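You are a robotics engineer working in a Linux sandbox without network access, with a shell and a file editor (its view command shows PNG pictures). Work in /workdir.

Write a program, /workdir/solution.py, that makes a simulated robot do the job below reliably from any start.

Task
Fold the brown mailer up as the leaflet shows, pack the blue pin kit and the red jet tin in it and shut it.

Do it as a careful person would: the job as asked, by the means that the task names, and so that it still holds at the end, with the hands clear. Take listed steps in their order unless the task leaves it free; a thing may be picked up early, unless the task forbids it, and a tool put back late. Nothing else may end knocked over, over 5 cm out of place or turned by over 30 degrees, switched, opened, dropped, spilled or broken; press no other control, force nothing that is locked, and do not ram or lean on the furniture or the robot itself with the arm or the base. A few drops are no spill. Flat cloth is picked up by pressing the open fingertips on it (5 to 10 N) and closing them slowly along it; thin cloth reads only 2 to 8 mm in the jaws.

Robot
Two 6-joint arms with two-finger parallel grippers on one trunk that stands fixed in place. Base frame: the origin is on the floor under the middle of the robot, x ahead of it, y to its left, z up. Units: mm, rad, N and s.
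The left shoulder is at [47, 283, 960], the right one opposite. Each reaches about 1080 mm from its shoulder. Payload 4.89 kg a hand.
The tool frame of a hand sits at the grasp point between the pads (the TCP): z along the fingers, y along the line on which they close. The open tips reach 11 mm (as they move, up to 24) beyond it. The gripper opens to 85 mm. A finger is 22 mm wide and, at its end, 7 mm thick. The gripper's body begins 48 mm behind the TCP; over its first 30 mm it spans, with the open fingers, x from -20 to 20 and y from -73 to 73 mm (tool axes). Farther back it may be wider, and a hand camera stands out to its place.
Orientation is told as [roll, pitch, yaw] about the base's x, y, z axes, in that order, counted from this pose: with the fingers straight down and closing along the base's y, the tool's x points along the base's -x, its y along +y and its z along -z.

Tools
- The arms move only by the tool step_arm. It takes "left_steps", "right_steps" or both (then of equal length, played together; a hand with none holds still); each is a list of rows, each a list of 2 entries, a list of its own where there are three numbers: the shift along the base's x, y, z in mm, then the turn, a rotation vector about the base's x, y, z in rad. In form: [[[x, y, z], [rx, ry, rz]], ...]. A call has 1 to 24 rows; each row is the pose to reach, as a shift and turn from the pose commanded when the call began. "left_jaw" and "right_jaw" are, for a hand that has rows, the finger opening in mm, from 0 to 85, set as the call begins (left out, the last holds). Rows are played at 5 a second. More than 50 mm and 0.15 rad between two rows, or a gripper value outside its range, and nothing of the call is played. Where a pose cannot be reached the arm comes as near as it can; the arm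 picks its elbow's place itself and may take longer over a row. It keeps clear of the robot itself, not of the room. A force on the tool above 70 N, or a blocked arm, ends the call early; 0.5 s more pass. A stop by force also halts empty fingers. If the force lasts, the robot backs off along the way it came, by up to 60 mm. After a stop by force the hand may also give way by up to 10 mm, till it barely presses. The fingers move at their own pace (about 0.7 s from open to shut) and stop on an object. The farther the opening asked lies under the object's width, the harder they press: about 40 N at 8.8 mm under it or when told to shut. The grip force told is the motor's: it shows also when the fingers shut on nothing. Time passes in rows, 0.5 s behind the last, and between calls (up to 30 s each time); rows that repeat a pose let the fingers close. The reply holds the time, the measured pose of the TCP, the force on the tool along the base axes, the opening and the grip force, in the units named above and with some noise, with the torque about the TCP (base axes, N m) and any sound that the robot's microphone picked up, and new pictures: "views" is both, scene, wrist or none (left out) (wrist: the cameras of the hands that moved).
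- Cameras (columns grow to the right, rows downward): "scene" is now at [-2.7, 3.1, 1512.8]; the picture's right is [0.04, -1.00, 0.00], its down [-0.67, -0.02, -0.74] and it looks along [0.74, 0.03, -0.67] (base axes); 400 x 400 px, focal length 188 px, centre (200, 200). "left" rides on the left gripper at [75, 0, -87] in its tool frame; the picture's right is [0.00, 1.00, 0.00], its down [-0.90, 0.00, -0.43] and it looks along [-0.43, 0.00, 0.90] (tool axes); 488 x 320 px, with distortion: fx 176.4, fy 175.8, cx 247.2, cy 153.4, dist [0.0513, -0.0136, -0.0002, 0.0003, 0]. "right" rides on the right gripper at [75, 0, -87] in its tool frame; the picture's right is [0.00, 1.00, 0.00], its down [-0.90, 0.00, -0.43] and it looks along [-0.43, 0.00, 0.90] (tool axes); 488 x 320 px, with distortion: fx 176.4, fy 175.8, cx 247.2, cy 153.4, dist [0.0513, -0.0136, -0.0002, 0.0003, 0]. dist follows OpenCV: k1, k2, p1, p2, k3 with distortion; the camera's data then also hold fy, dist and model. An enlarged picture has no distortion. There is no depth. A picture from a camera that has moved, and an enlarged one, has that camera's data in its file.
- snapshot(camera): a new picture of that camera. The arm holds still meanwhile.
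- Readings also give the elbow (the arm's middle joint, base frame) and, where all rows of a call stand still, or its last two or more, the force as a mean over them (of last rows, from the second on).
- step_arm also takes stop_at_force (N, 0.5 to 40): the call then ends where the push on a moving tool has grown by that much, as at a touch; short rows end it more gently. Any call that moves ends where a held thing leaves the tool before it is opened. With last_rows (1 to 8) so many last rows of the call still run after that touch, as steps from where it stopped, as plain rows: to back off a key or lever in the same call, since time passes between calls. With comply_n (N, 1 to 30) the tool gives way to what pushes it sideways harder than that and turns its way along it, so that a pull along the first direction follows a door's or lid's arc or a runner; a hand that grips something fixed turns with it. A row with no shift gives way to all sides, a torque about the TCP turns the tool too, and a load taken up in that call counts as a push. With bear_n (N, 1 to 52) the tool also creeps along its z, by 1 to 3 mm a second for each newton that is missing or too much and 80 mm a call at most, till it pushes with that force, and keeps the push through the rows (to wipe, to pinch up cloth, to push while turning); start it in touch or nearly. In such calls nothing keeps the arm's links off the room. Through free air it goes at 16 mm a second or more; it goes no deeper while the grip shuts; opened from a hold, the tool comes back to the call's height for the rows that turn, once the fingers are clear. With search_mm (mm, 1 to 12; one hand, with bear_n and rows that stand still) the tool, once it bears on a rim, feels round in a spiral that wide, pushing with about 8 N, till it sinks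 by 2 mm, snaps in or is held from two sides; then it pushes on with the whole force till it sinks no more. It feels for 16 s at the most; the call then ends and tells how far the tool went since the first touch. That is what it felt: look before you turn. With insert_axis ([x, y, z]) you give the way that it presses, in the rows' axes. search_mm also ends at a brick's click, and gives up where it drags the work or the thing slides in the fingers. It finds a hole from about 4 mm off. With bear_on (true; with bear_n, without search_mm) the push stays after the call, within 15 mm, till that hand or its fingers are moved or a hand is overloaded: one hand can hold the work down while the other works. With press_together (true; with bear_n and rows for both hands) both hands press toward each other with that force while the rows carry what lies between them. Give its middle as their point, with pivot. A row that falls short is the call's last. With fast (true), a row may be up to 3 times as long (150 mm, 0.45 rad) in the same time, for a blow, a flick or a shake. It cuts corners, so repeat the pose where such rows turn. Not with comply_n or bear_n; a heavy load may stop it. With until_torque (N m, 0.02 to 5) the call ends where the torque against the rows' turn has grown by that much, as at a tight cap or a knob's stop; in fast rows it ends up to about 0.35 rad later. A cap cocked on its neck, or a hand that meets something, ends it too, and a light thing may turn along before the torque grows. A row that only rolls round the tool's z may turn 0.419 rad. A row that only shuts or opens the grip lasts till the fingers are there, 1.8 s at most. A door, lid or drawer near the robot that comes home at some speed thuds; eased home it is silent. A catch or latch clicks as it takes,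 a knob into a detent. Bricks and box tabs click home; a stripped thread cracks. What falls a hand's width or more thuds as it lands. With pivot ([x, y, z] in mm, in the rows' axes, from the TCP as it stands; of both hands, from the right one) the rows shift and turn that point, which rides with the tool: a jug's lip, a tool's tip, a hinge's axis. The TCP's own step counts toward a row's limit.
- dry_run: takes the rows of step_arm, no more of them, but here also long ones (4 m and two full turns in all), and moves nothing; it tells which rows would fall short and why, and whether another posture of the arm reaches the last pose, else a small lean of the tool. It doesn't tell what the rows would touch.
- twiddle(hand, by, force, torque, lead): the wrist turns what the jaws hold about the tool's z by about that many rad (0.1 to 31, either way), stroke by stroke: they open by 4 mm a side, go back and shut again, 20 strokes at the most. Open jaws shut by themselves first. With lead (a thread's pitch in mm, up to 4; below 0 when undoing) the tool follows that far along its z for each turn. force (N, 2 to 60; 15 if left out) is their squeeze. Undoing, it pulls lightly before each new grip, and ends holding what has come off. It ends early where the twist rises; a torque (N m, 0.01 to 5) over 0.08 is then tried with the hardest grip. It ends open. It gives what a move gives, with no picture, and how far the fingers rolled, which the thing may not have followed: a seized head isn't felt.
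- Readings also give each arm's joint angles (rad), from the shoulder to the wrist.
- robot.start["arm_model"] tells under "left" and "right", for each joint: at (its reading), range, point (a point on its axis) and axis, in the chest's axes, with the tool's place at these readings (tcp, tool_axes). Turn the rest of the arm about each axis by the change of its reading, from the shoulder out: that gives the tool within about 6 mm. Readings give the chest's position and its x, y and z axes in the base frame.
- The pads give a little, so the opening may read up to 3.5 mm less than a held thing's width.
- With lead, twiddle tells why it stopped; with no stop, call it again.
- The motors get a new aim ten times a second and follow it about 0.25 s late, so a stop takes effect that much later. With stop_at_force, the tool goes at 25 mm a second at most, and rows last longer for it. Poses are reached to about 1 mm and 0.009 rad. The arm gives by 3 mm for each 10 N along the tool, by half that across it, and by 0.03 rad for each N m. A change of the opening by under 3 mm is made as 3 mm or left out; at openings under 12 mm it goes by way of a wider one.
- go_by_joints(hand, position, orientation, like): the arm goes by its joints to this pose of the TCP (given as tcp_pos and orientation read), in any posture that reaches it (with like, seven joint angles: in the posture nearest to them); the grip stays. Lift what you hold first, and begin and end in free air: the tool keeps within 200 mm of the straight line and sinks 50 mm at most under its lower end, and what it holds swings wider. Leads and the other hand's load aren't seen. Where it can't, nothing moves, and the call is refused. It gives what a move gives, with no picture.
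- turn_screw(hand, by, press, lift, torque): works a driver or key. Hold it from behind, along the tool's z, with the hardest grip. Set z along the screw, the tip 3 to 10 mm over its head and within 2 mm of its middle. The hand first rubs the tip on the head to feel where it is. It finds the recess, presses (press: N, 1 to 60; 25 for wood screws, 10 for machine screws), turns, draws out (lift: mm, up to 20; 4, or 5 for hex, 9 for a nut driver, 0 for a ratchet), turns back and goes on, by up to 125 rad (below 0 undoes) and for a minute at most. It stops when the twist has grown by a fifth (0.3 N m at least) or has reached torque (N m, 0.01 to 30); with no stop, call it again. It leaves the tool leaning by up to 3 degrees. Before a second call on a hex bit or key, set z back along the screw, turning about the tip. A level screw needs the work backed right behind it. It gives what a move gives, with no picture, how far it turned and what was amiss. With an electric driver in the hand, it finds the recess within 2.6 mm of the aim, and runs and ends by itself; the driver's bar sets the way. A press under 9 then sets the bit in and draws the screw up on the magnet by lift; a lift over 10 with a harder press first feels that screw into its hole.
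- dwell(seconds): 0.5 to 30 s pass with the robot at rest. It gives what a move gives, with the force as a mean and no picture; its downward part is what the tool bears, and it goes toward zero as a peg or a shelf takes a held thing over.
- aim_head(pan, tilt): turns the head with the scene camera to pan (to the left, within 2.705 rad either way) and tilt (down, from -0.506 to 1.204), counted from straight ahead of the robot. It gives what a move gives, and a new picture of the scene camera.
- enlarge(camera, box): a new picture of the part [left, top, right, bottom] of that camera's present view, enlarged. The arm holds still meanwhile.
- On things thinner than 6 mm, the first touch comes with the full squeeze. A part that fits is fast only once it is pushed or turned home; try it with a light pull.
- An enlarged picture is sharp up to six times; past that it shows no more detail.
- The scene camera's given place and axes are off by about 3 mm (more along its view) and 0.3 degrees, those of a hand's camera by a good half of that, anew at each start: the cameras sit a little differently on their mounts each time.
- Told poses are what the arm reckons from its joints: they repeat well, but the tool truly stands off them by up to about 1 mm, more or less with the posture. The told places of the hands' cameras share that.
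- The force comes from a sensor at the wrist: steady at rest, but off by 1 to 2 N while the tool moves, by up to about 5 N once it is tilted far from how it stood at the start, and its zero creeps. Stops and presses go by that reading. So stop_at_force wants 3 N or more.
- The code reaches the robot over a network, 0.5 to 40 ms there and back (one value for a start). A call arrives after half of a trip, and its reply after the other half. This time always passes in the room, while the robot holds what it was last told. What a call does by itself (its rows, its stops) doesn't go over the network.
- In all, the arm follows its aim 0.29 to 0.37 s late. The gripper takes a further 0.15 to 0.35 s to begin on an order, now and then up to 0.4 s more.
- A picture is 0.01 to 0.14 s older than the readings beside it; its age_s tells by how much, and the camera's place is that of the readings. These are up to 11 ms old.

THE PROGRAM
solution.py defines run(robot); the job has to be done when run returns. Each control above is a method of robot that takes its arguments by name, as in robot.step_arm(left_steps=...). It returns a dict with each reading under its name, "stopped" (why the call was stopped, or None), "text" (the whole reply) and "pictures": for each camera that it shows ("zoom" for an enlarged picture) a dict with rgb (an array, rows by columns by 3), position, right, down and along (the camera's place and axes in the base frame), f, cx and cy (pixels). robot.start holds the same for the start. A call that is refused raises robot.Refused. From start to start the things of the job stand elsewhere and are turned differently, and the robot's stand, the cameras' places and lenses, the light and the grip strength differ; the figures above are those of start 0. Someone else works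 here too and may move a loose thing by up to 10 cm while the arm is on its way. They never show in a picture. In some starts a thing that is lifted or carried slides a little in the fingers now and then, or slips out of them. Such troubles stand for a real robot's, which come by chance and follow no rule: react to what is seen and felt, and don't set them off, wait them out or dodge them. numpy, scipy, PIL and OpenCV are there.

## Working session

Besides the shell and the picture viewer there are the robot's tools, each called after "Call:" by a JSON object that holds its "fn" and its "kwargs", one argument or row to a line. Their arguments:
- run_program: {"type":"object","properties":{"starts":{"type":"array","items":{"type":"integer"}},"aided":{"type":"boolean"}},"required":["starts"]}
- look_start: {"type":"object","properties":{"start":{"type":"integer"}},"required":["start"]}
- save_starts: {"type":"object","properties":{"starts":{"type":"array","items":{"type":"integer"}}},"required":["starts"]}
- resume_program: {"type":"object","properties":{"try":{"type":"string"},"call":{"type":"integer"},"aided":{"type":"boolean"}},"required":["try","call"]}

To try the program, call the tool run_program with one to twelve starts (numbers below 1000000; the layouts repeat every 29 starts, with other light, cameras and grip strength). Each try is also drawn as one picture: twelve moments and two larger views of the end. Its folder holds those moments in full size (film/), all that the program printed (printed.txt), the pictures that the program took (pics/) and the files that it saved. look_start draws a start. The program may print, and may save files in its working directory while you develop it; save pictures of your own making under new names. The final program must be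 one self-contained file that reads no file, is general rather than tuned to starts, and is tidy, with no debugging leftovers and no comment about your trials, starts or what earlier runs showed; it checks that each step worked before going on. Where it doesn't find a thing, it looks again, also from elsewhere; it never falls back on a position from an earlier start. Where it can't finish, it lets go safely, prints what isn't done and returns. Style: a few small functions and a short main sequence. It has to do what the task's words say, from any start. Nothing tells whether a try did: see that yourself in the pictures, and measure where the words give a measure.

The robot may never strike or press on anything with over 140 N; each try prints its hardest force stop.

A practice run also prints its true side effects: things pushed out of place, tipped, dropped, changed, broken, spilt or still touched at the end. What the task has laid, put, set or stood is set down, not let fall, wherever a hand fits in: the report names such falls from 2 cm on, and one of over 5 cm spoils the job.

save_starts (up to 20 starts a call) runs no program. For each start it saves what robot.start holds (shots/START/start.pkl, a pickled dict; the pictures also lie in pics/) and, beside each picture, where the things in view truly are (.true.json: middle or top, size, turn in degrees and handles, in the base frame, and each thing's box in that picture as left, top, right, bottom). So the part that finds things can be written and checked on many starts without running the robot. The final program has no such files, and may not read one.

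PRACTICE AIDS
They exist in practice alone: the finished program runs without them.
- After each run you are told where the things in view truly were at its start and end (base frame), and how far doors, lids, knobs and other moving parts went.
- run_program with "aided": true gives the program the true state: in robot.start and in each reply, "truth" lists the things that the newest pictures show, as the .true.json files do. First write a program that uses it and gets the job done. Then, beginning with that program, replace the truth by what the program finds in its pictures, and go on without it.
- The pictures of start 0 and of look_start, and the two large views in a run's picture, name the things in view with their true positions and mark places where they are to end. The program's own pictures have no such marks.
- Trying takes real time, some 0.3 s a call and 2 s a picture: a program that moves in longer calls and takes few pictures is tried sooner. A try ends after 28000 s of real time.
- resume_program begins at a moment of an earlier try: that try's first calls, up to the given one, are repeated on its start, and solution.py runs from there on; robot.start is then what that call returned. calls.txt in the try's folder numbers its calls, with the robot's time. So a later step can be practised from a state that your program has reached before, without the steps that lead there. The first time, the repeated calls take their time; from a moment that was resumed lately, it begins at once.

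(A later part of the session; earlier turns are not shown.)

```bash
cd /workdir; ls; ls dev runs; cat dev/lib.py
```

```text
dev
pics
runs
shots
solution.py
start0
dev:
e1.py
e10.py
e2.py
e3.py
e4.py
e5.py
e6.py
e7.py
e8.py
e9.py
geo.py
lib.py
mk.sh
mock.py
model.py
mont.py
rect.py
show.sh
st.py
top.py

runs:
002_start1
003_start0
005_start2
006_start2
007_start2
008_start2
009_start2
010_start2
011_start2
012_start12
013_start2
014_start2
015_start2
016_start2
017_start2
018_start2
019_start2
020_start2
021_start2
022_start2
023_start2
024_start2
025_start2
026_start2
027_start2
028_start2
import numpy as np, cv2, pickle, re
from scipy.spatial.transform import Rotation as Rot
DOWN = np.diag([-1.0, 1.0, -1.0])
HANDS = ('left', 'right')
LOG = open('log.txt', 'w')
def log(*a):
    print(' '.join(map(str, a)).replace(', ', ','), file=LOG, flush=True)
def rot(axis, deg):
    a = np.array(dict(x=(1,0,0), y=(0,1,0), z=(0,0,1))[axis] if isinstance(axis, str) else axis, float)
    return Rot.from_rotvec(a / np.linalg.norm(a) * np.radians(deg)).as_matrix()
def r1(v): return [round(float(x), 1) for x in v]
def unit(v):
    v = np.asarray(v, float); return v / np.linalg.norm(v)
def aim(z, x):
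    z = unit(z); x = np.asarray(x, float); x = unit(x - z * (x @ z))
    return np.column_stack([x, np.cross(z, x), z])
def reach(w):
    return float(np.sqrt(57.5 ** 2 - (w / 2 - 5.6) ** 2) - 33)
def nearest(line, p):
    best = None
    for (a, Ra), (b, Rb) in zip(line, line[1:]):
        t = np.clip((p - a) @ (b - a) / max((b - a) @ (b - a), 1e-9), 0, 1)
        q = a + t * (b - a)
        if best is None or np.linalg.norm(q - p) < best[0]:
            best = np.linalg.norm(q - p), q, Rot.from_rotvec(t * Rot.from_matrix(Rb @ Ra.T).as_rotvec()).as_matrix() @ Ra
    return best[1:]
class Rig:
    def __init__(s, robot):
        s.robot = robot; s.last = robot.start; s.cmd = {}; s.n = 0
        s.jaw = {h: s.last[h + '_width'] for h in HANDS}
        s.o = np.zeros(3); s.M = np.eye(3); s.truth = {}
        for h in HANDS: s.sync(h)
        s.note(s.last)
    def set_frame(s, x, y, yaw): s.o = np.array([x, y, 740.]); s.M = rot('z', yaw)
    def pose(s, h):
        return np.array(s.last[h + '_tcp_pos'], float), Rot.from_euler('xyz', s.last[h + '_orientation']).as_matrix() @ DOWN
    def sync(s, h): s.cmd[h] = s.pose(h)
    def note(s, r):
        for t in r.get('truth') or []: s.truth[t['name'].replace('brown mailer ', '')] = t
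        return r
    def frame_truth(s):
        t = s.truth['brown mailer']; s.o = np.array([t['centre'][0], t['centre'][1], 740.]); s.M = rot('z', t['yaw'])
    def W(s, p, R, w=0):
        """fingertip pose in the mailer frame -> TCP pose in the base frame"""
        R = s.M @ R
        return s.o + s.M @ np.asarray(p, float) - R[:, 2] * reach(w), R
    def tip(s, h):
        p, R = s.pose(h)
        return s.M.T @ (p + R[:, 2] * reach(s.last[h + '_width']) - s.o)
    def by(s, h, d): return s.cmd[h][0] + s.M @ np.array(d, float), s.cmd[h][1]
    def force(s, h): return s.M.T @ np.array(s.last[h + '_wrist_force'])
    def move(s, left=None, right=None, step=30, turn=0.14, jaws=None, hold=0, tag='', **kw):
        paths = {h: [s.cmd[h]] + list(p) for h, p in zip(HANDS, (left, right)) if p}
        n = max(len(p) for p in paths.values())
        rows = {h: [] for h in paths}
        for i in range(1, n):
            seg = {}
            k = 1
            for h, p in paths.items():
                a, b = p[min(i - 1, len(p) - 1)], p[min(i, len(p) - 1)]
                rv = Rot.from_matrix(b[1] @ a[1].T).as_rotvec()
                seg[h] = a, b, rv
                k = max(k, int(np.ceil(np.linalg.norm(b[0] - a[0]) / step)), int(np.ceil(np.linalg.norm(rv) / turn)))
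            for h, (a, b, rv) in seg.items():
                rows[h] += [(a[0] + (b[0] - a[0]) * j / k, Rot.from_rotvec(rv * j / k).as_matrix() @ a[1]) for j in range(1, k + 1)]
        for h in rows: rows[h] += [rows[h][-1]] * hold
        N = len(next(iter(rows.values())))
        for i in range(0, N, 24):
            args = dict(kw); s.robot.__dict__.get('mock') and setattr(s.robot, 'rig', (s, tag))
            for h in rows:
                p0, R0 = s.cmd[h]
                args[h + '_steps'] = [[(p - p0).tolist(), Rot.from_matrix(R @ R0.T).as_rotvec().tolist()] for p, R in rows[h][i:i + 24]]
                if jaws and h in jaws: args[h + '_jaw'] = s.jaw[h] = jaws[h]
            r = s.last = s.note(s.robot.step_arm(**args)); s.n += 1
            for h in rows:
                line = [s.cmd[h]] + rows[h][i:i + 24]
                s.cmd[h] = line[-1]
                if 'bear_n' in kw: s.sync(h)
                elif r['stopped']: s.cmd[h] = nearest(line, s.pose(h)[0])
            extra = [l for l in r['text'].split('\n') if not l.startswith(('left_', 'right_', 'chest', 'head', 't:', 'pictures', 'stops so far'))]
            extra = [re.sub(r'(left|right) joints allow[^]]*\]|the force on the tool changed.*', '', l) for l in extra]
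            log(s.n, tag, 't%.0f' % r['t'], *[(f"{h[0]}{r1(s.tip(h))} w{r[h+'_width']:.0f} " if h in rows else h[0]) + f"F{r1(s.force(h))}" for h in HANDS], *extra)
            if r['stopped']: break
        return r
    def joints(s, h, pose, **kw):
        s.last = s.robot.go_by_joints(hand=h, position=pose[0].tolist(), orientation=Rot.from_matrix(pose[1] @ DOWN.T).as_euler('xyz').tolist(), **kw)
        s.n += 1; s.sync(h); log(s.n, 'joints', h, s.last[h + '_joint angles'], s.last['stopped'])
    def zoom(s, cam='scene', at=(0, 40, 30), half=260, tag=''):
        if cam == 'scene':
            p = s.robot.start['pictures'].get('scene') if 'scene' in s.robot.start['pictures'] else None
            if p is None or 'rgb' not in p:
                if not hasattr(s, 'sc'): s.sc = s.robot.snapshot(camera='scene')['pictures']['scene']; s.n += 1
                p = s.sc
            d = s.o + s.M @ np.array(at, float) - p['position']; z = d @ p['along']
            u, v, k = p['cx'] + p['f'] * (d @ p['right']) / z, p['cy'] + p['f'] * (d @ p['down']) / z, p['f'] * half / z
            r = s.robot.enlarge(camera='scene', box=[int(u - k), int(v - k), int(u + k), int(v + k)])
        elif half < 150:
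            r = s.robot.enlarge(camera=cam, box=[int(247 - half), int(182 - half * .655), int(247 + half), int(182 + half * .655)])
        else:
            r = s.robot.snapshot(camera=cam)
        s.n += 1; s.note(r)
        T = {t['name'].replace('brown mailer ', ''): t for t in r.get('truth') or []}
        m = T.get('brown mailer')
        log(s.n, 'PIC', tag, ' '.join(''.join(w[0] for w in k.split()) + '=%.0f' % t['now'] for k, t in sorted(T.items()) if abs(t.get('now', 0)) > 1.5),
            m and (r1(s.M.T @ (np.array(m['centre']) - s.o)), m['yaw'], m['tilt']))
        return r
def tool(lean=(0, 0), cam=(0, -1)):
    """lean: degrees by which the body leans toward +u, +v; cam: side of the camera"""
    a = np.hypot(*lean)
    R = aim((0, 0, -1), (cam[0], cam[1], 0))
    return R if a == 0 else rot((-lean[1], lean[0], 0), a) @ R
def low(R, w=0):
    """how far the lowest corner of the fingertips lies under their middle"""
    return 11 * abs(R[2, 0]) + (7 + w / 2) * abs(R[2, 1])

U, V, Z = np.eye(3)
HAND = {1: 'right', -1: 'left'}
def finger_outline():
    d = np.arange(0, 90, 2.0)
    hx = np.interp(d, [0, 36, 40], [11, 11, 19.5])
    hy = np.interp(d, [0, 16, 18, 37, 51, 88], [7.3, 7.3, 7.3, 7.3, 31, 61])
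    by = np.interp(d, [0, 16, 18, 37, 51, 88], [7.3, 7.3, 14, 16, 31, 61])
    P = np.vstack([np.c_[hx, np.minimum(hy, 20), -d], np.c_[0 * d + 8, by, -d]])
    return np.vstack([P * (a, b, 1) for a in (1, -1) for b in (1, -1)])
FINGER = finger_outline()
def behind(hinge, flat, up, length, angle, radius, R):
    """fingertip place at which the shut fingers hold a panel at this angle"""
    a = np.radians(angle)
    d, n = np.cos(a) * flat + np.sin(a) * up, np.cos(a) * up - np.sin(a) * flat
    P = FINGER @ R.T
    P = P[radius + P @ d < length]
    return np.asarray(hinge) + radius * d - n * ((P @ n).max() + 1.5)
def ramp(a, xs, *ys): return [float(np.interp(a, xs, y)) for y in ys]
def touch(g, h, depth=25, tag='touch'):
    return g.move(**{h: [g.by(h, (0, 0, -depth))]}, step=2, stop_at_force=4, tag=tag)
def pin(g, h, press):
    touch(g, h); g.move(**{h: [g.by(h, (0, 0, -press))]}, hold=1, tag='pinned')
```

```bash
cd /workdir; cat dev/st.py
```

```text
MOCK = lambda g: g.robot.__dict__.get('mock')
def state(g, **k):
    g.state = {**getattr(g, 'state', {}), **k}
def pull(g, x, y, yaw):
    W = g.W; R = tool()
    g.move(**{HAND[s]: [W((195 * s, 75, 150), R), W((195 * s, 75, 10), R)] for s in HAND}, jaws={'left': 0, 'right': 0}, step=40, hold=1)
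    z = {}
    for s, h in HAND.items():
        touch(g, h); z[s] = g.tip(h)[2] + 0.4
    a = {s: [W((195 * s, 75, z[s]), R), W((195 * s, 63.5, z[s]), R)] for s in HAND}
    g.set_frame(x, y, yaw)
    g.move(**{HAND[s]: a[s] + [W((195 * s, 63.5, z[s]), R)] for s in HAND}, step=8, hold=1, tag='pull')
    g.move(**{HAND[s]: [W((195 * s, 70, 10), R), W((195 * s, 70, 130), R)] for s in HAND})
def front_wall(g):
    W = g.W; RP = tool((-35, 10)); state(g, fw=0)
    def at(a):
        lu, lv = ramp(a, [0, 60, 130], [10, 25, 35], [-50, -40, -5]); R = tool((lu, lv))
        return W(behind((30, -56.5, 1.5), -V, Z, 62, a, ramp(a, [0, 60], [57, 46])[0], R), R)
    p, R = at(-8)
    g.move(left=[W((-5, 22, 100), RP), W((-5, 22, 16), RP)], right=[(p + g.M @ (0, -40, 160), R), (p + g.M @ (0, -40, 20), R), (p + g.M @ (0, -30, 0), R), (p, R)], step=35, tag='ready')
    g.move(left=[pinned(g, -5, 22, RP, 24)], step=4, hold=1, tag='pinned'); state(g, fw=None)
    g.move(right=[at(a) for a in range(0, 41, 5)], tag='scoop')
    g.move(right=[at(a) for a in range(50, 151, 10)], hold=1, tag='over'); g.zoom(half=200)
    for a in (155, 160): g.move(right=[at(a)], hold=1, tag='more'); g.zoom(half=200)
    g.robot.dwell(seconds=6); g.n += 1
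    g.move(right=[at(a) for a in range(140, 69, -10)] + [W((60, -100, 110), tool((25, -20)))], tag='release'); state(g, fw=86)
    g.move(left=[g.by('left', (0, 0, 20)), W((-30, 10, 110), RP)], tag='unpin'); g.zoom(half=200, tag='free')
def held(g, s, pitch=0, roll=0, up=0):
    """pose of the hand of side s on the front wall, the other side rolled up"""
    R = rot('y', 20 * s) @ tool(cam=(s, 0)); c = np.array([98.0 * s, -56.5, 1.5]); T = rot('y', roll * s) @ rot('x', pitch)
    return g.W(c + T @ np.array([-63.0 * s, 0, 30 + up]), T @ R)
def take_front(g, s, park):
    h = HAND[s]
    g.move(**{h: [held(g, s, 5, up=75)], HAND[-s]: park}, jaws={h: 40, HAND[-s]: 0}, step=35, tag='over wall')
    g.move(**{h: [held(g, s, 5)]}, step=20, tag='down')
    g.move(**{h: [held(g, s, 5)]}, jaws={h: 0}, hold=3, tag='grip')
def leave_front(g, s, pitch=5):
    h = HAND[s]
    g.move(**{h: [held(g, s, pitch)]}, jaws={h: 24}, hold=2)
    g.move(**{h: [held(g, s, pitch, up=70)]}, tag='off')
def pinned(g, u, v, R, force): return g.W((u, v, 1 + low(R) - force * 0.45), R)
def back_wall(g):
    W = g.W; RS = tool((72, 0)); RB = tool((45, 25)); H = np.array([75, 56.5, 1.5])
    def lift(a):
        an = np.radians(a); d, n = np.array([0, np.cos(an), np.sin(an)]), np.array([0, -np.sin(an), np.cos(an)])
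        return W(H + (-13, 0, 0) + ramp(a, [16, 60], [196, 184])[0] * d - n * 14, tool((ramp(a, [20, 60], [72, 50])[0], 0)))
    def push(a, r): return W(behind(H, V, Z, 63 if r < 63 else 230, a, r, RB), RB)
    if not getattr(g, 'skip', 0): take_front(g, -1, [W((125, 248, 110), RS), W((125, 248, 55), RS)])
    else: g.move(right=[W((125, 248, 60), tool((50, 0))), W((125, 248, 55), RS)])
    for a in (64,):
        g.move(left=[held(g, -1, a)], step=4, turn=0.06, hold=1, tag='tip')
    g.move(right=[W((105, 248, 42), RS), lift(16)], step=15, tag='under lid')
    g.move(left=[held(g, -1, -4)], step=4, turn=0.06, tag='level')
    leave_front(g, -1, -4)
    RP = tool((-15, -13))
    g.move(left=[W((40, -15, 95), RP), W((45, -17, 25), RP)], jaws={'left': 0}, tag='to pin')
    g.move(left=[pinned(g, 45, -19, RP, 22)], step=3, hold=1, tag='pinned'); state(g, bw=None)
    g.move(right=[lift(a) for a in range(20, 61, 4)], tag='lid up')
    g.move(right=[lift(a) for a in range(64, 97, 4)], tag='lid up')
    g.move(right=[push(96, 170), push(96, 50)], step=15, tag='slide')
    g.move(right=[push(a, 47) for a in range(100, 151, 5)], hold=1, tag='over')
    for a in (156, 162): g.move(right=[push(a, 47)], hold=1, tag='more'); g.zoom(half=250)
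    g.robot.dwell(seconds=6); g.n += 1
    g.move(right=[push(a, 47) for a in range(140, 79, -10)] + [W((110, 85, 40), RB), W((190, 100, 90), RB)], tag='release'); g.zoom(half=300, tag='free'); state(g, bw=79, l=-27, fw=81)
def ears(g, s):
    W = g.W; h, o = HAND[s], HAND[-s]; RP = tool((-10 * s, -5)); R = tool((52 * s, 0))
    def at(e, a): return W(behind((95 * s, 60 * e, 22), s * U, -e * V, 52, a, ramp(a, [0, 80], [41, 35])[0], R), R)
    out = lambda v, z: W((175 * s, v, z), R)
    g.move(**{h: [g.by(h, (0, 0, 110 - g.tip(h)[2])), out(0, 110)], o: [g.by(o, (0, 0, 110 - g.tip(o)[2]))]})
    g.move(**{o: [W((-15 * s, 0, 110), RP), W((-15 * s, 0, 16), RP)], h: [out(0, 110)]}, jaws={h: 0, o: 0}, tag='to pin')
    g.move(**{o: [pinned(g, -15 * s, 0, RP, 20)]}, step=4, hold=1, tag='pinned')
    for e, n in ((-1, 'fe'), (1, 'be')):
        g.move(**{h: [out(85 * e, 80), out(85 * e, 30), at(e, -18)]}, tag='to ear'); state(g, **{h[0] + n: None})
        g.move(**{h: [at(e, a) for a in range(0, 91, 10)]}, tag='ear')
        g.move(**{h: [at(e, a) for a in range(100, 161, 11)]}, hold=1, tag='ear over')
        g.robot.dwell(seconds=5); g.n += 1
        g.move(**{h: [at(e, a) for a in range(145, 59, -15)] + [out(20 * e, 40), out(20 * e, 100)]}, tag='ear back'); state(g, **{h[0] + n: 82})
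    g.move(**{o: [g.by(o, (0, 0, 30))]}); g.zoom(half=200, tag='ears')
def nudge(g, s, to, start=40):
    W = g.W; h = HAND[s]; R = tool((50 * s, 0))
    def at(a, u=66):
        an = np.radians(a); r = ramp(a, [40, 90], [138, 126])[0]
        return W((u * s, 58 + r * np.cos(an) + 13 * np.sin(an), 64 + r * np.sin(an) - 13 * np.cos(an)), R)
    g.move(**{h: [W((175 * s, 60, 190), R), at(start, 125), at(start)]}, step=35)
    g.move(**{h: [at(a) for a in np.linspace(start, to, 10)]}, hold=10 if to > 100 else 1, tag='nudge'); g.zoom(half=240)
    g.move(**{h: [at(a) for a in np.linspace(to, 60, 8)] + [at(60, 125), W((190 * s, 40, 190), R)]}, step=35); g.zoom(half=240)
def look(g, tag=''):
    g.zoom(half=220, tag=tag)
    if not MOCK(g): g.frame_truth()
def raise_side(g, s):
    W = g.W; h, o = HAND[s], HAND[-s]; R = tool((50 * s, 0))
    def lift(a, r=112):
        an = np.radians(a); gap = ramp(a, [0, 50], [10, 7])[0]
        return W((s * (98.2 + r * np.cos(an) + gap * np.sin(an)), 0, max(8, 1.5 + r * np.sin(an) - gap * np.cos(an))), R)
    g.move(**{k: [g.by(k, (0, 0, 120 - g.tip(k)[2]))] for k in HANDS})
    take_front(g, -s, [W((200 * s, 0, 130), R)])
    g.move(**{o: [held(g, -s, -1)]})
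    if s > 0: nudge(g, s, 110); state(g, l=0, bw=85)
    state(g, **{h[0] + 'ow': None})
    g.move(**{h: [W((255 * s, 0, 100), R), W((255 * s, 0, 30), R)]})
    g.move(**{o: [held(g, -s, 0, 10)]}, step=4, turn=0.04, hold=1, tag='tip')
    g.move(**{h: [W((245 * s, 0, 9), R), lift(0)]}, step=12, tag='under'); g.zoom(half=240)
    g.move(**{o: [held(g, -s, 0)], h: [lift(14)]}, step=4, turn=0.04, tag='level'); g.zoom(half=240)
    g.move(**{h: [lift(a) for a in range(20, 86, 5)]}, tag='flap up'); look(g)
    def crease(a):
        R = tool((ramp(a, [0, 100], [50, 25])[0] * s, 0))
        return W(behind((s * ramp(a, [0, 100], [99.5, 96])[0], 0, 66), Z, -s * U, 60, a, 45, R), R)
    g.move(**{h: [crease(a) for a in range(0, 101, 10)]}, tag='crease'); g.zoom(half=200)
    g.move(**{h: [crease(a) for a in range(90, 19, -14)] + [W((135 * s, 0, 135), R), W((190 * s, 0, 140), R)]}, tag='back')
    g.move(**{o: [g.cmd[o]]}, jaws={o: 20}, hold=2, tag='let go'); look(g)
def roll_side(g, s):
    W = g.W; h, o = HAND[s], HAND[-s]; R = tool((50 * s, 0))
    def jaw(lean, z, w, out=1.5):
        a = np.radians(lean)
        return W((s * (99.7 + out - w / 2 * np.cos(a)), 0, z + w / 2 * np.sin(a)), tool((lean * s, 0)), w)
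    g.move(**{o: [held(g, -s, 1)]}, hold=1)
    g.move(**{o: [held(g, -s, 1)]}, jaws={o: 0}, hold=3, tag='grip')
    nudge(g, s, 94, 52); look(g)
    g.move(**{h: [W((190 * s, 0, 120), R), jaw(58, 50, 0, 75)]})
    g.move(**{h: [jaw(58, 30, 62, 70)]}, jaws={h: 62}, hold=1)
    g.move(**{h: [jaw(58, 39, 62, 20), jaw(58, 39, 62)]}, step=6, tag='spread')
    g.move(**{h: [jaw(48.6, 21, 62)]}, step=4, tag='roll'); g.zoom(half=200)
    for w, a, z in ((54, 42, 22), (47, 34, 22), (40, 26, 19), (34, 15, 15), (29, 3, 11)):
        g.move(**{h: [jaw(a, z, w)]}, jaws={h: w}, turn=0.08, hold=1, tag='close')
    g.zoom(half=200)
    g.move(**{h: [jaw(9, 11, 23, 0)]}, jaws={h: 20}, turn=0.05, hold=1, tag='shear'); g.zoom(half=200)
    g.move(**{h: [jaw(6, 11, 14, 0)]}, jaws={h: 13}, turn=0.05, hold=1, tag='back'); g.zoom(half=200)
    g.move(**{h: [jaw(0, 11, 9.7, 0)]}, jaws={h: 0}, hold=3, tag='pinch'); g.zoom(half=200)
    g.move(**{h: [jaw(-5, 10, 9.7, 0)]}, turn=0.04, hold=1, tag='seat'); g.zoom(half=200)
    g.move(**{h: [jaw(0, 11, 9.7, 0)]}, turn=0.04, hold=1, tag='seat'); g.zoom(half=200)
    g.move(**{h: [jaw(0, 12, 9.7, 0)]}, jaws={h: 20}, hold=2, tag='open')
    for _ in range(2):
        if not g.move(**{h: [jaw(0, 90, 9.7, 0)]}, tag='up')['stopped']: break
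    state(g, **{h[0] + k: 90 for k in ('ow', 'wt', 'iw')})
def seat(g, s):
    W = g.W; h = HAND[s]; R = tool()
    g.move(**{h: [W((90 * s, 0, 90), R)]}, jaws={h: 0}, hold=2)
    g.move(**{h: [W((90 * s, 0, 73), R)]})
    for z in (66, 63, 60):
        g.move(**{h: [W((90 * s, 0, z), R)]}, step=2, hold=1, tag='press'); g.zoom(half=150)
    g.move(**{h: [W((90 * s, 0, 100), R)]})
    leave_front(g, -s, 1); look(g, 'free')
def pack(g, name, h, u, push=None):
    W = g.W; t = g.truth[name]; p = np.array([t['centre'][0], t['centre'][1], 740.]); w = t['size'][1]
    yaw = (t['yaw'] + 90) % 180 - 90 if 'kit' in name else 0
    R = rot('z', yaw) @ rot('y', -12) @ DOWN
    at = lambda z: (p + (0, 0, z + low(R) - 0) - R[:, 2] * reach(w), R)
    g.move(**{h: [g.by(h, (0, 0, 130 - g.tip(h)[2])), W((250 * (1 if h == 'right' else -1), -20, 130), tool()), at(100), at(50)]}, jaws={h: w + 25}, step=40, tag='over')
    g.move(**{h: [at(3)]}, step=15, hold=1, tag='down')
    g.move(**{h: [at(3)]}, jaws={h: w - 6}, hold=4, tag='grip')
    R2 = tool((0, -12)); to = lambda z: W((u, 4, z + 3 + low(R2)), R2, w)
    s = 1 if h == 'right' else -1
    g.move(**{h: [at(40), W((250 * s, -10, 80), R2, w), W((140 * s, -10, 90), R2, w), to(85)]}, step=35, tag='carry'); g.zoom(h)
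    g.move(**{h: [to(14)]}, step=20, tag='in')
    g.move(**{h: [to(0)]}, step=2, stop_at_force=3, tag='set')
    g.move(**{h: [g.by(h, (0, 0, 1))]}, jaws={h: w + 8}, hold=2, tag='open'); g.zoom(half=150)
    for _ in range(2):
        if not g.move(**{h: [to(85)]}, step=20, tag='up')['stopped']: break
    if push:
        R3 = tool((-8, -8))
        g.move(**{h: [W((u - 45, 4, 85), R3)]}, jaws={h: 0}, hold=1)
        g.move(**{h: [W((u - 45, 4, 10), R3), W((push - 26 - 8, 4, 10), R3), W((push - 45, 4, 12), R3), W((push - 45, 4, 100), R3)]}, step=15, tag='push')
    s = 1 if h == 'right' else -1
    g.move(**{h: [W((200 * s, -20, 130), tool((20 * s, 0)))]}, step=40); look(g, 'packed')
    log([r1(g.M.T @ (np.array(g.truth[n]['centre']) - g.o)) + [g.truth[n]['yaw']] for n in ('blue pin kit', 'red jet tin')])
def corner(th): return np.array([0, 56.5 - 109.5 * np.cos(np.radians(th)), 64.5 + 109.5 * np.sin(np.radians(th))])
def on_flap(g, s, th=91, be=0, off=22):
    T = rot('x', 90 - th + be)
    return g.W(corner(th) + (-15 * s, 0, 0) + T @ Z * off, T @ rot('y', 10 * s) @ tool(cam=(s, 0)))
def wing(g, s):
    W = g.W; h, o = HAND[s], HAND[-s]; R = tool((62 * s, 0))
    def at(a): return W(behind((87 * s, 56.5, 128), s * U, -V, 54, a, ramp(a, [0, 80], [44, 40])[0], R), R)
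    out = lambda v: W((175 * s, v, 135), R)
    g.move(**{h: [out(-10)]}, jaws={h: 0}, step=40)
    g.move(**{o: [W((-170 * s, -30, 265), on_flap(g, -s)[1] if 0 else tool(cam=(-s, 0))), on_flap(g, -s, off=85)], h: [out(85)]}, jaws={o: 40}, step=40, tag='over flap')
    g.move(**{o: [on_flap(g, -s)], h: [at(-18)]}, step=20, tag='down')
    g.move(**{o: [on_flap(g, -s)]}, jaws={o: 0}, hold=3, tag='grip'); state(g, **{h[0] + 'lw': None})
    g.move(**{h: [at(a) for a in range(0, 91, 10)]}, tag='wing'); g.zoom(half=260)
    g.move(**{h: [at(a) for a in range(100, 161, 10)]}, hold=1, tag='wing over'); g.zoom(half=260)
    g.robot.dwell(seconds=4); g.n += 1
    g.move(**{h: [at(a) for a in range(145, 59, -15)] + [out(10)]}, tag='wing back'); state(g, **{h[0] + 'lw': 88}); g.zoom(half=260)
def leave_flap(g, s):
    h = HAND[s]
    g.move(**{h: [on_flap(g, s)]}, jaws={h: 30}, hold=2)
    for _ in range(2):
        if not g.move(**{h: [on_flap(g, s, off=90), g.W((190 * s, 0, 265), tool((30 * s, 0)))]}, step=35, tag='off')['stopped']: break
def flap(g):
    W = g.W; R = tool((-50, 22))
    stop = behind((-15, 56.5, 1.5), V, Z, 63, 90, 42, R)
    g.move(left=[W((-190, 130, 120), R), W(stop + (0, 40, 0), R), W(stop, R)], step=30, tag='backstop'); state(g, tf=None)
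    g.move(right=[on_flap(g, 1, 91, b) for b in range(5, 91, 5)], hold=1, tag='twist'); g.zoom(half=260)
    g.robot.dwell(seconds=3); g.n += 1
    g.move(right=[on_flap(g, 1, 91, b) for b in range(80, 49, -10)], tag='untwist')
    g.move(right=[on_flap(g, 1, 91, 50)], jaws={'right': 30}, hold=2)
    for _ in range(2):
        if not g.move(right=[on_flap(g, 1, 91, 50, 85)], tag='off')['stopped']: break
    state(g, tf=50); look(g)
def pin_side(g):
    W = g.W; R = rot('y', -20) @ tool(cam=(-1, 0))
    g.move(left=[W((-150, 0, 110), R), W((-102, 0, 74), R)], jaws={'left': 0}, step=30)
    g.move(left=[W((-102, 0, 58), R)], step=3, hold=1, tag='pinned')
def on_lid(th, a):
    t = np.radians(th); return corner(th) + a * np.array([0, np.cos(t), -np.sin(t)]) + 1.5 * np.array([0, np.sin(t), np.cos(t)])
def on_face(th, be, a):
    t = np.radians(th - be); return corner(th) + a * np.array([0, -np.cos(t), np.sin(t)]) + 1.5 * np.array([0, np.sin(t), np.cos(t)])
def finger_at(g, p, which, w, lean):
    T = rot('x', -lean)
    return g.W(p - which * T @ V * w / 2, T @ tool(cam=(1, 0)), w)
def shut(g):
    h = 'right'; state(g, l=None, tf=None)
    def lead(th, be): return finger_at(g, on_face(th, be, 33) + (0, 0, 7 * np.sin(np.radians(max(0, th - be - 8)))), -1, 74, 8)
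    p, R = lead(92, 48)
    g.move(right=[(p + (0, 0, 40), R)], jaws={h: 74}, step=35, tag='over lid')
    g.move(right=[(p, R)], step=20)
    g.move(right=[lead(th, np.interp(th, [38, 90], [62, 50])) for th in range(86, 37, -4)], hold=1, tag='lid down'); g.zoom(half=220)
    for be in (70, 80, 90, 99, 108, 116):
        w = 2 * (36 * np.cos(np.radians(be / 2)) + 1.5) + 3
        g.move(right=[finger_at(g, on_face(37, be, 36), -1, w, 37 - be / 2)], jaws={h: w}, hold=1, tag='close')
        if be in (80, 99, 116): g.zoom(half=200)
    g.move(right=[finger_at(g, on_face(th, 116, 36), -1, w, th - 58) for th in (34, 31, 28)] + [finger_at(g, on_face(24, 112, 36), -1, w, -32)], hold=1, tag='in'); g.zoom(half=200)
    g.move(right=[finger_at(g, on_lid(th, a), 1, w, lean) for th, a, lean in ((23, 35, -26), (21, 34, -18), (18, 32, -10))], hold=1, tag='turn'); g.zoom(half=200)
    g.move(right=[finger_at(g, on_lid(th, 30), 1, w, lean) for th, lean in ((14, -5), (10, 0), (6, 0), (2, 0), (-1, 0), (-3, 0))], hold=2, tag='shut'); g.zoom(half=200)
    g.robot.dwell(seconds=5); g.n += 1
    g.move(right=[g.by(h, (0, 0, 20)), g.by(h, (60, 0, 80))], left=[g.by('left', (0, 0, 20)), g.by('left', (-80, 0, 60))], tag='off'); look(g)
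    g.robot.dwell(seconds=20); g.n += 1; look(g)
```

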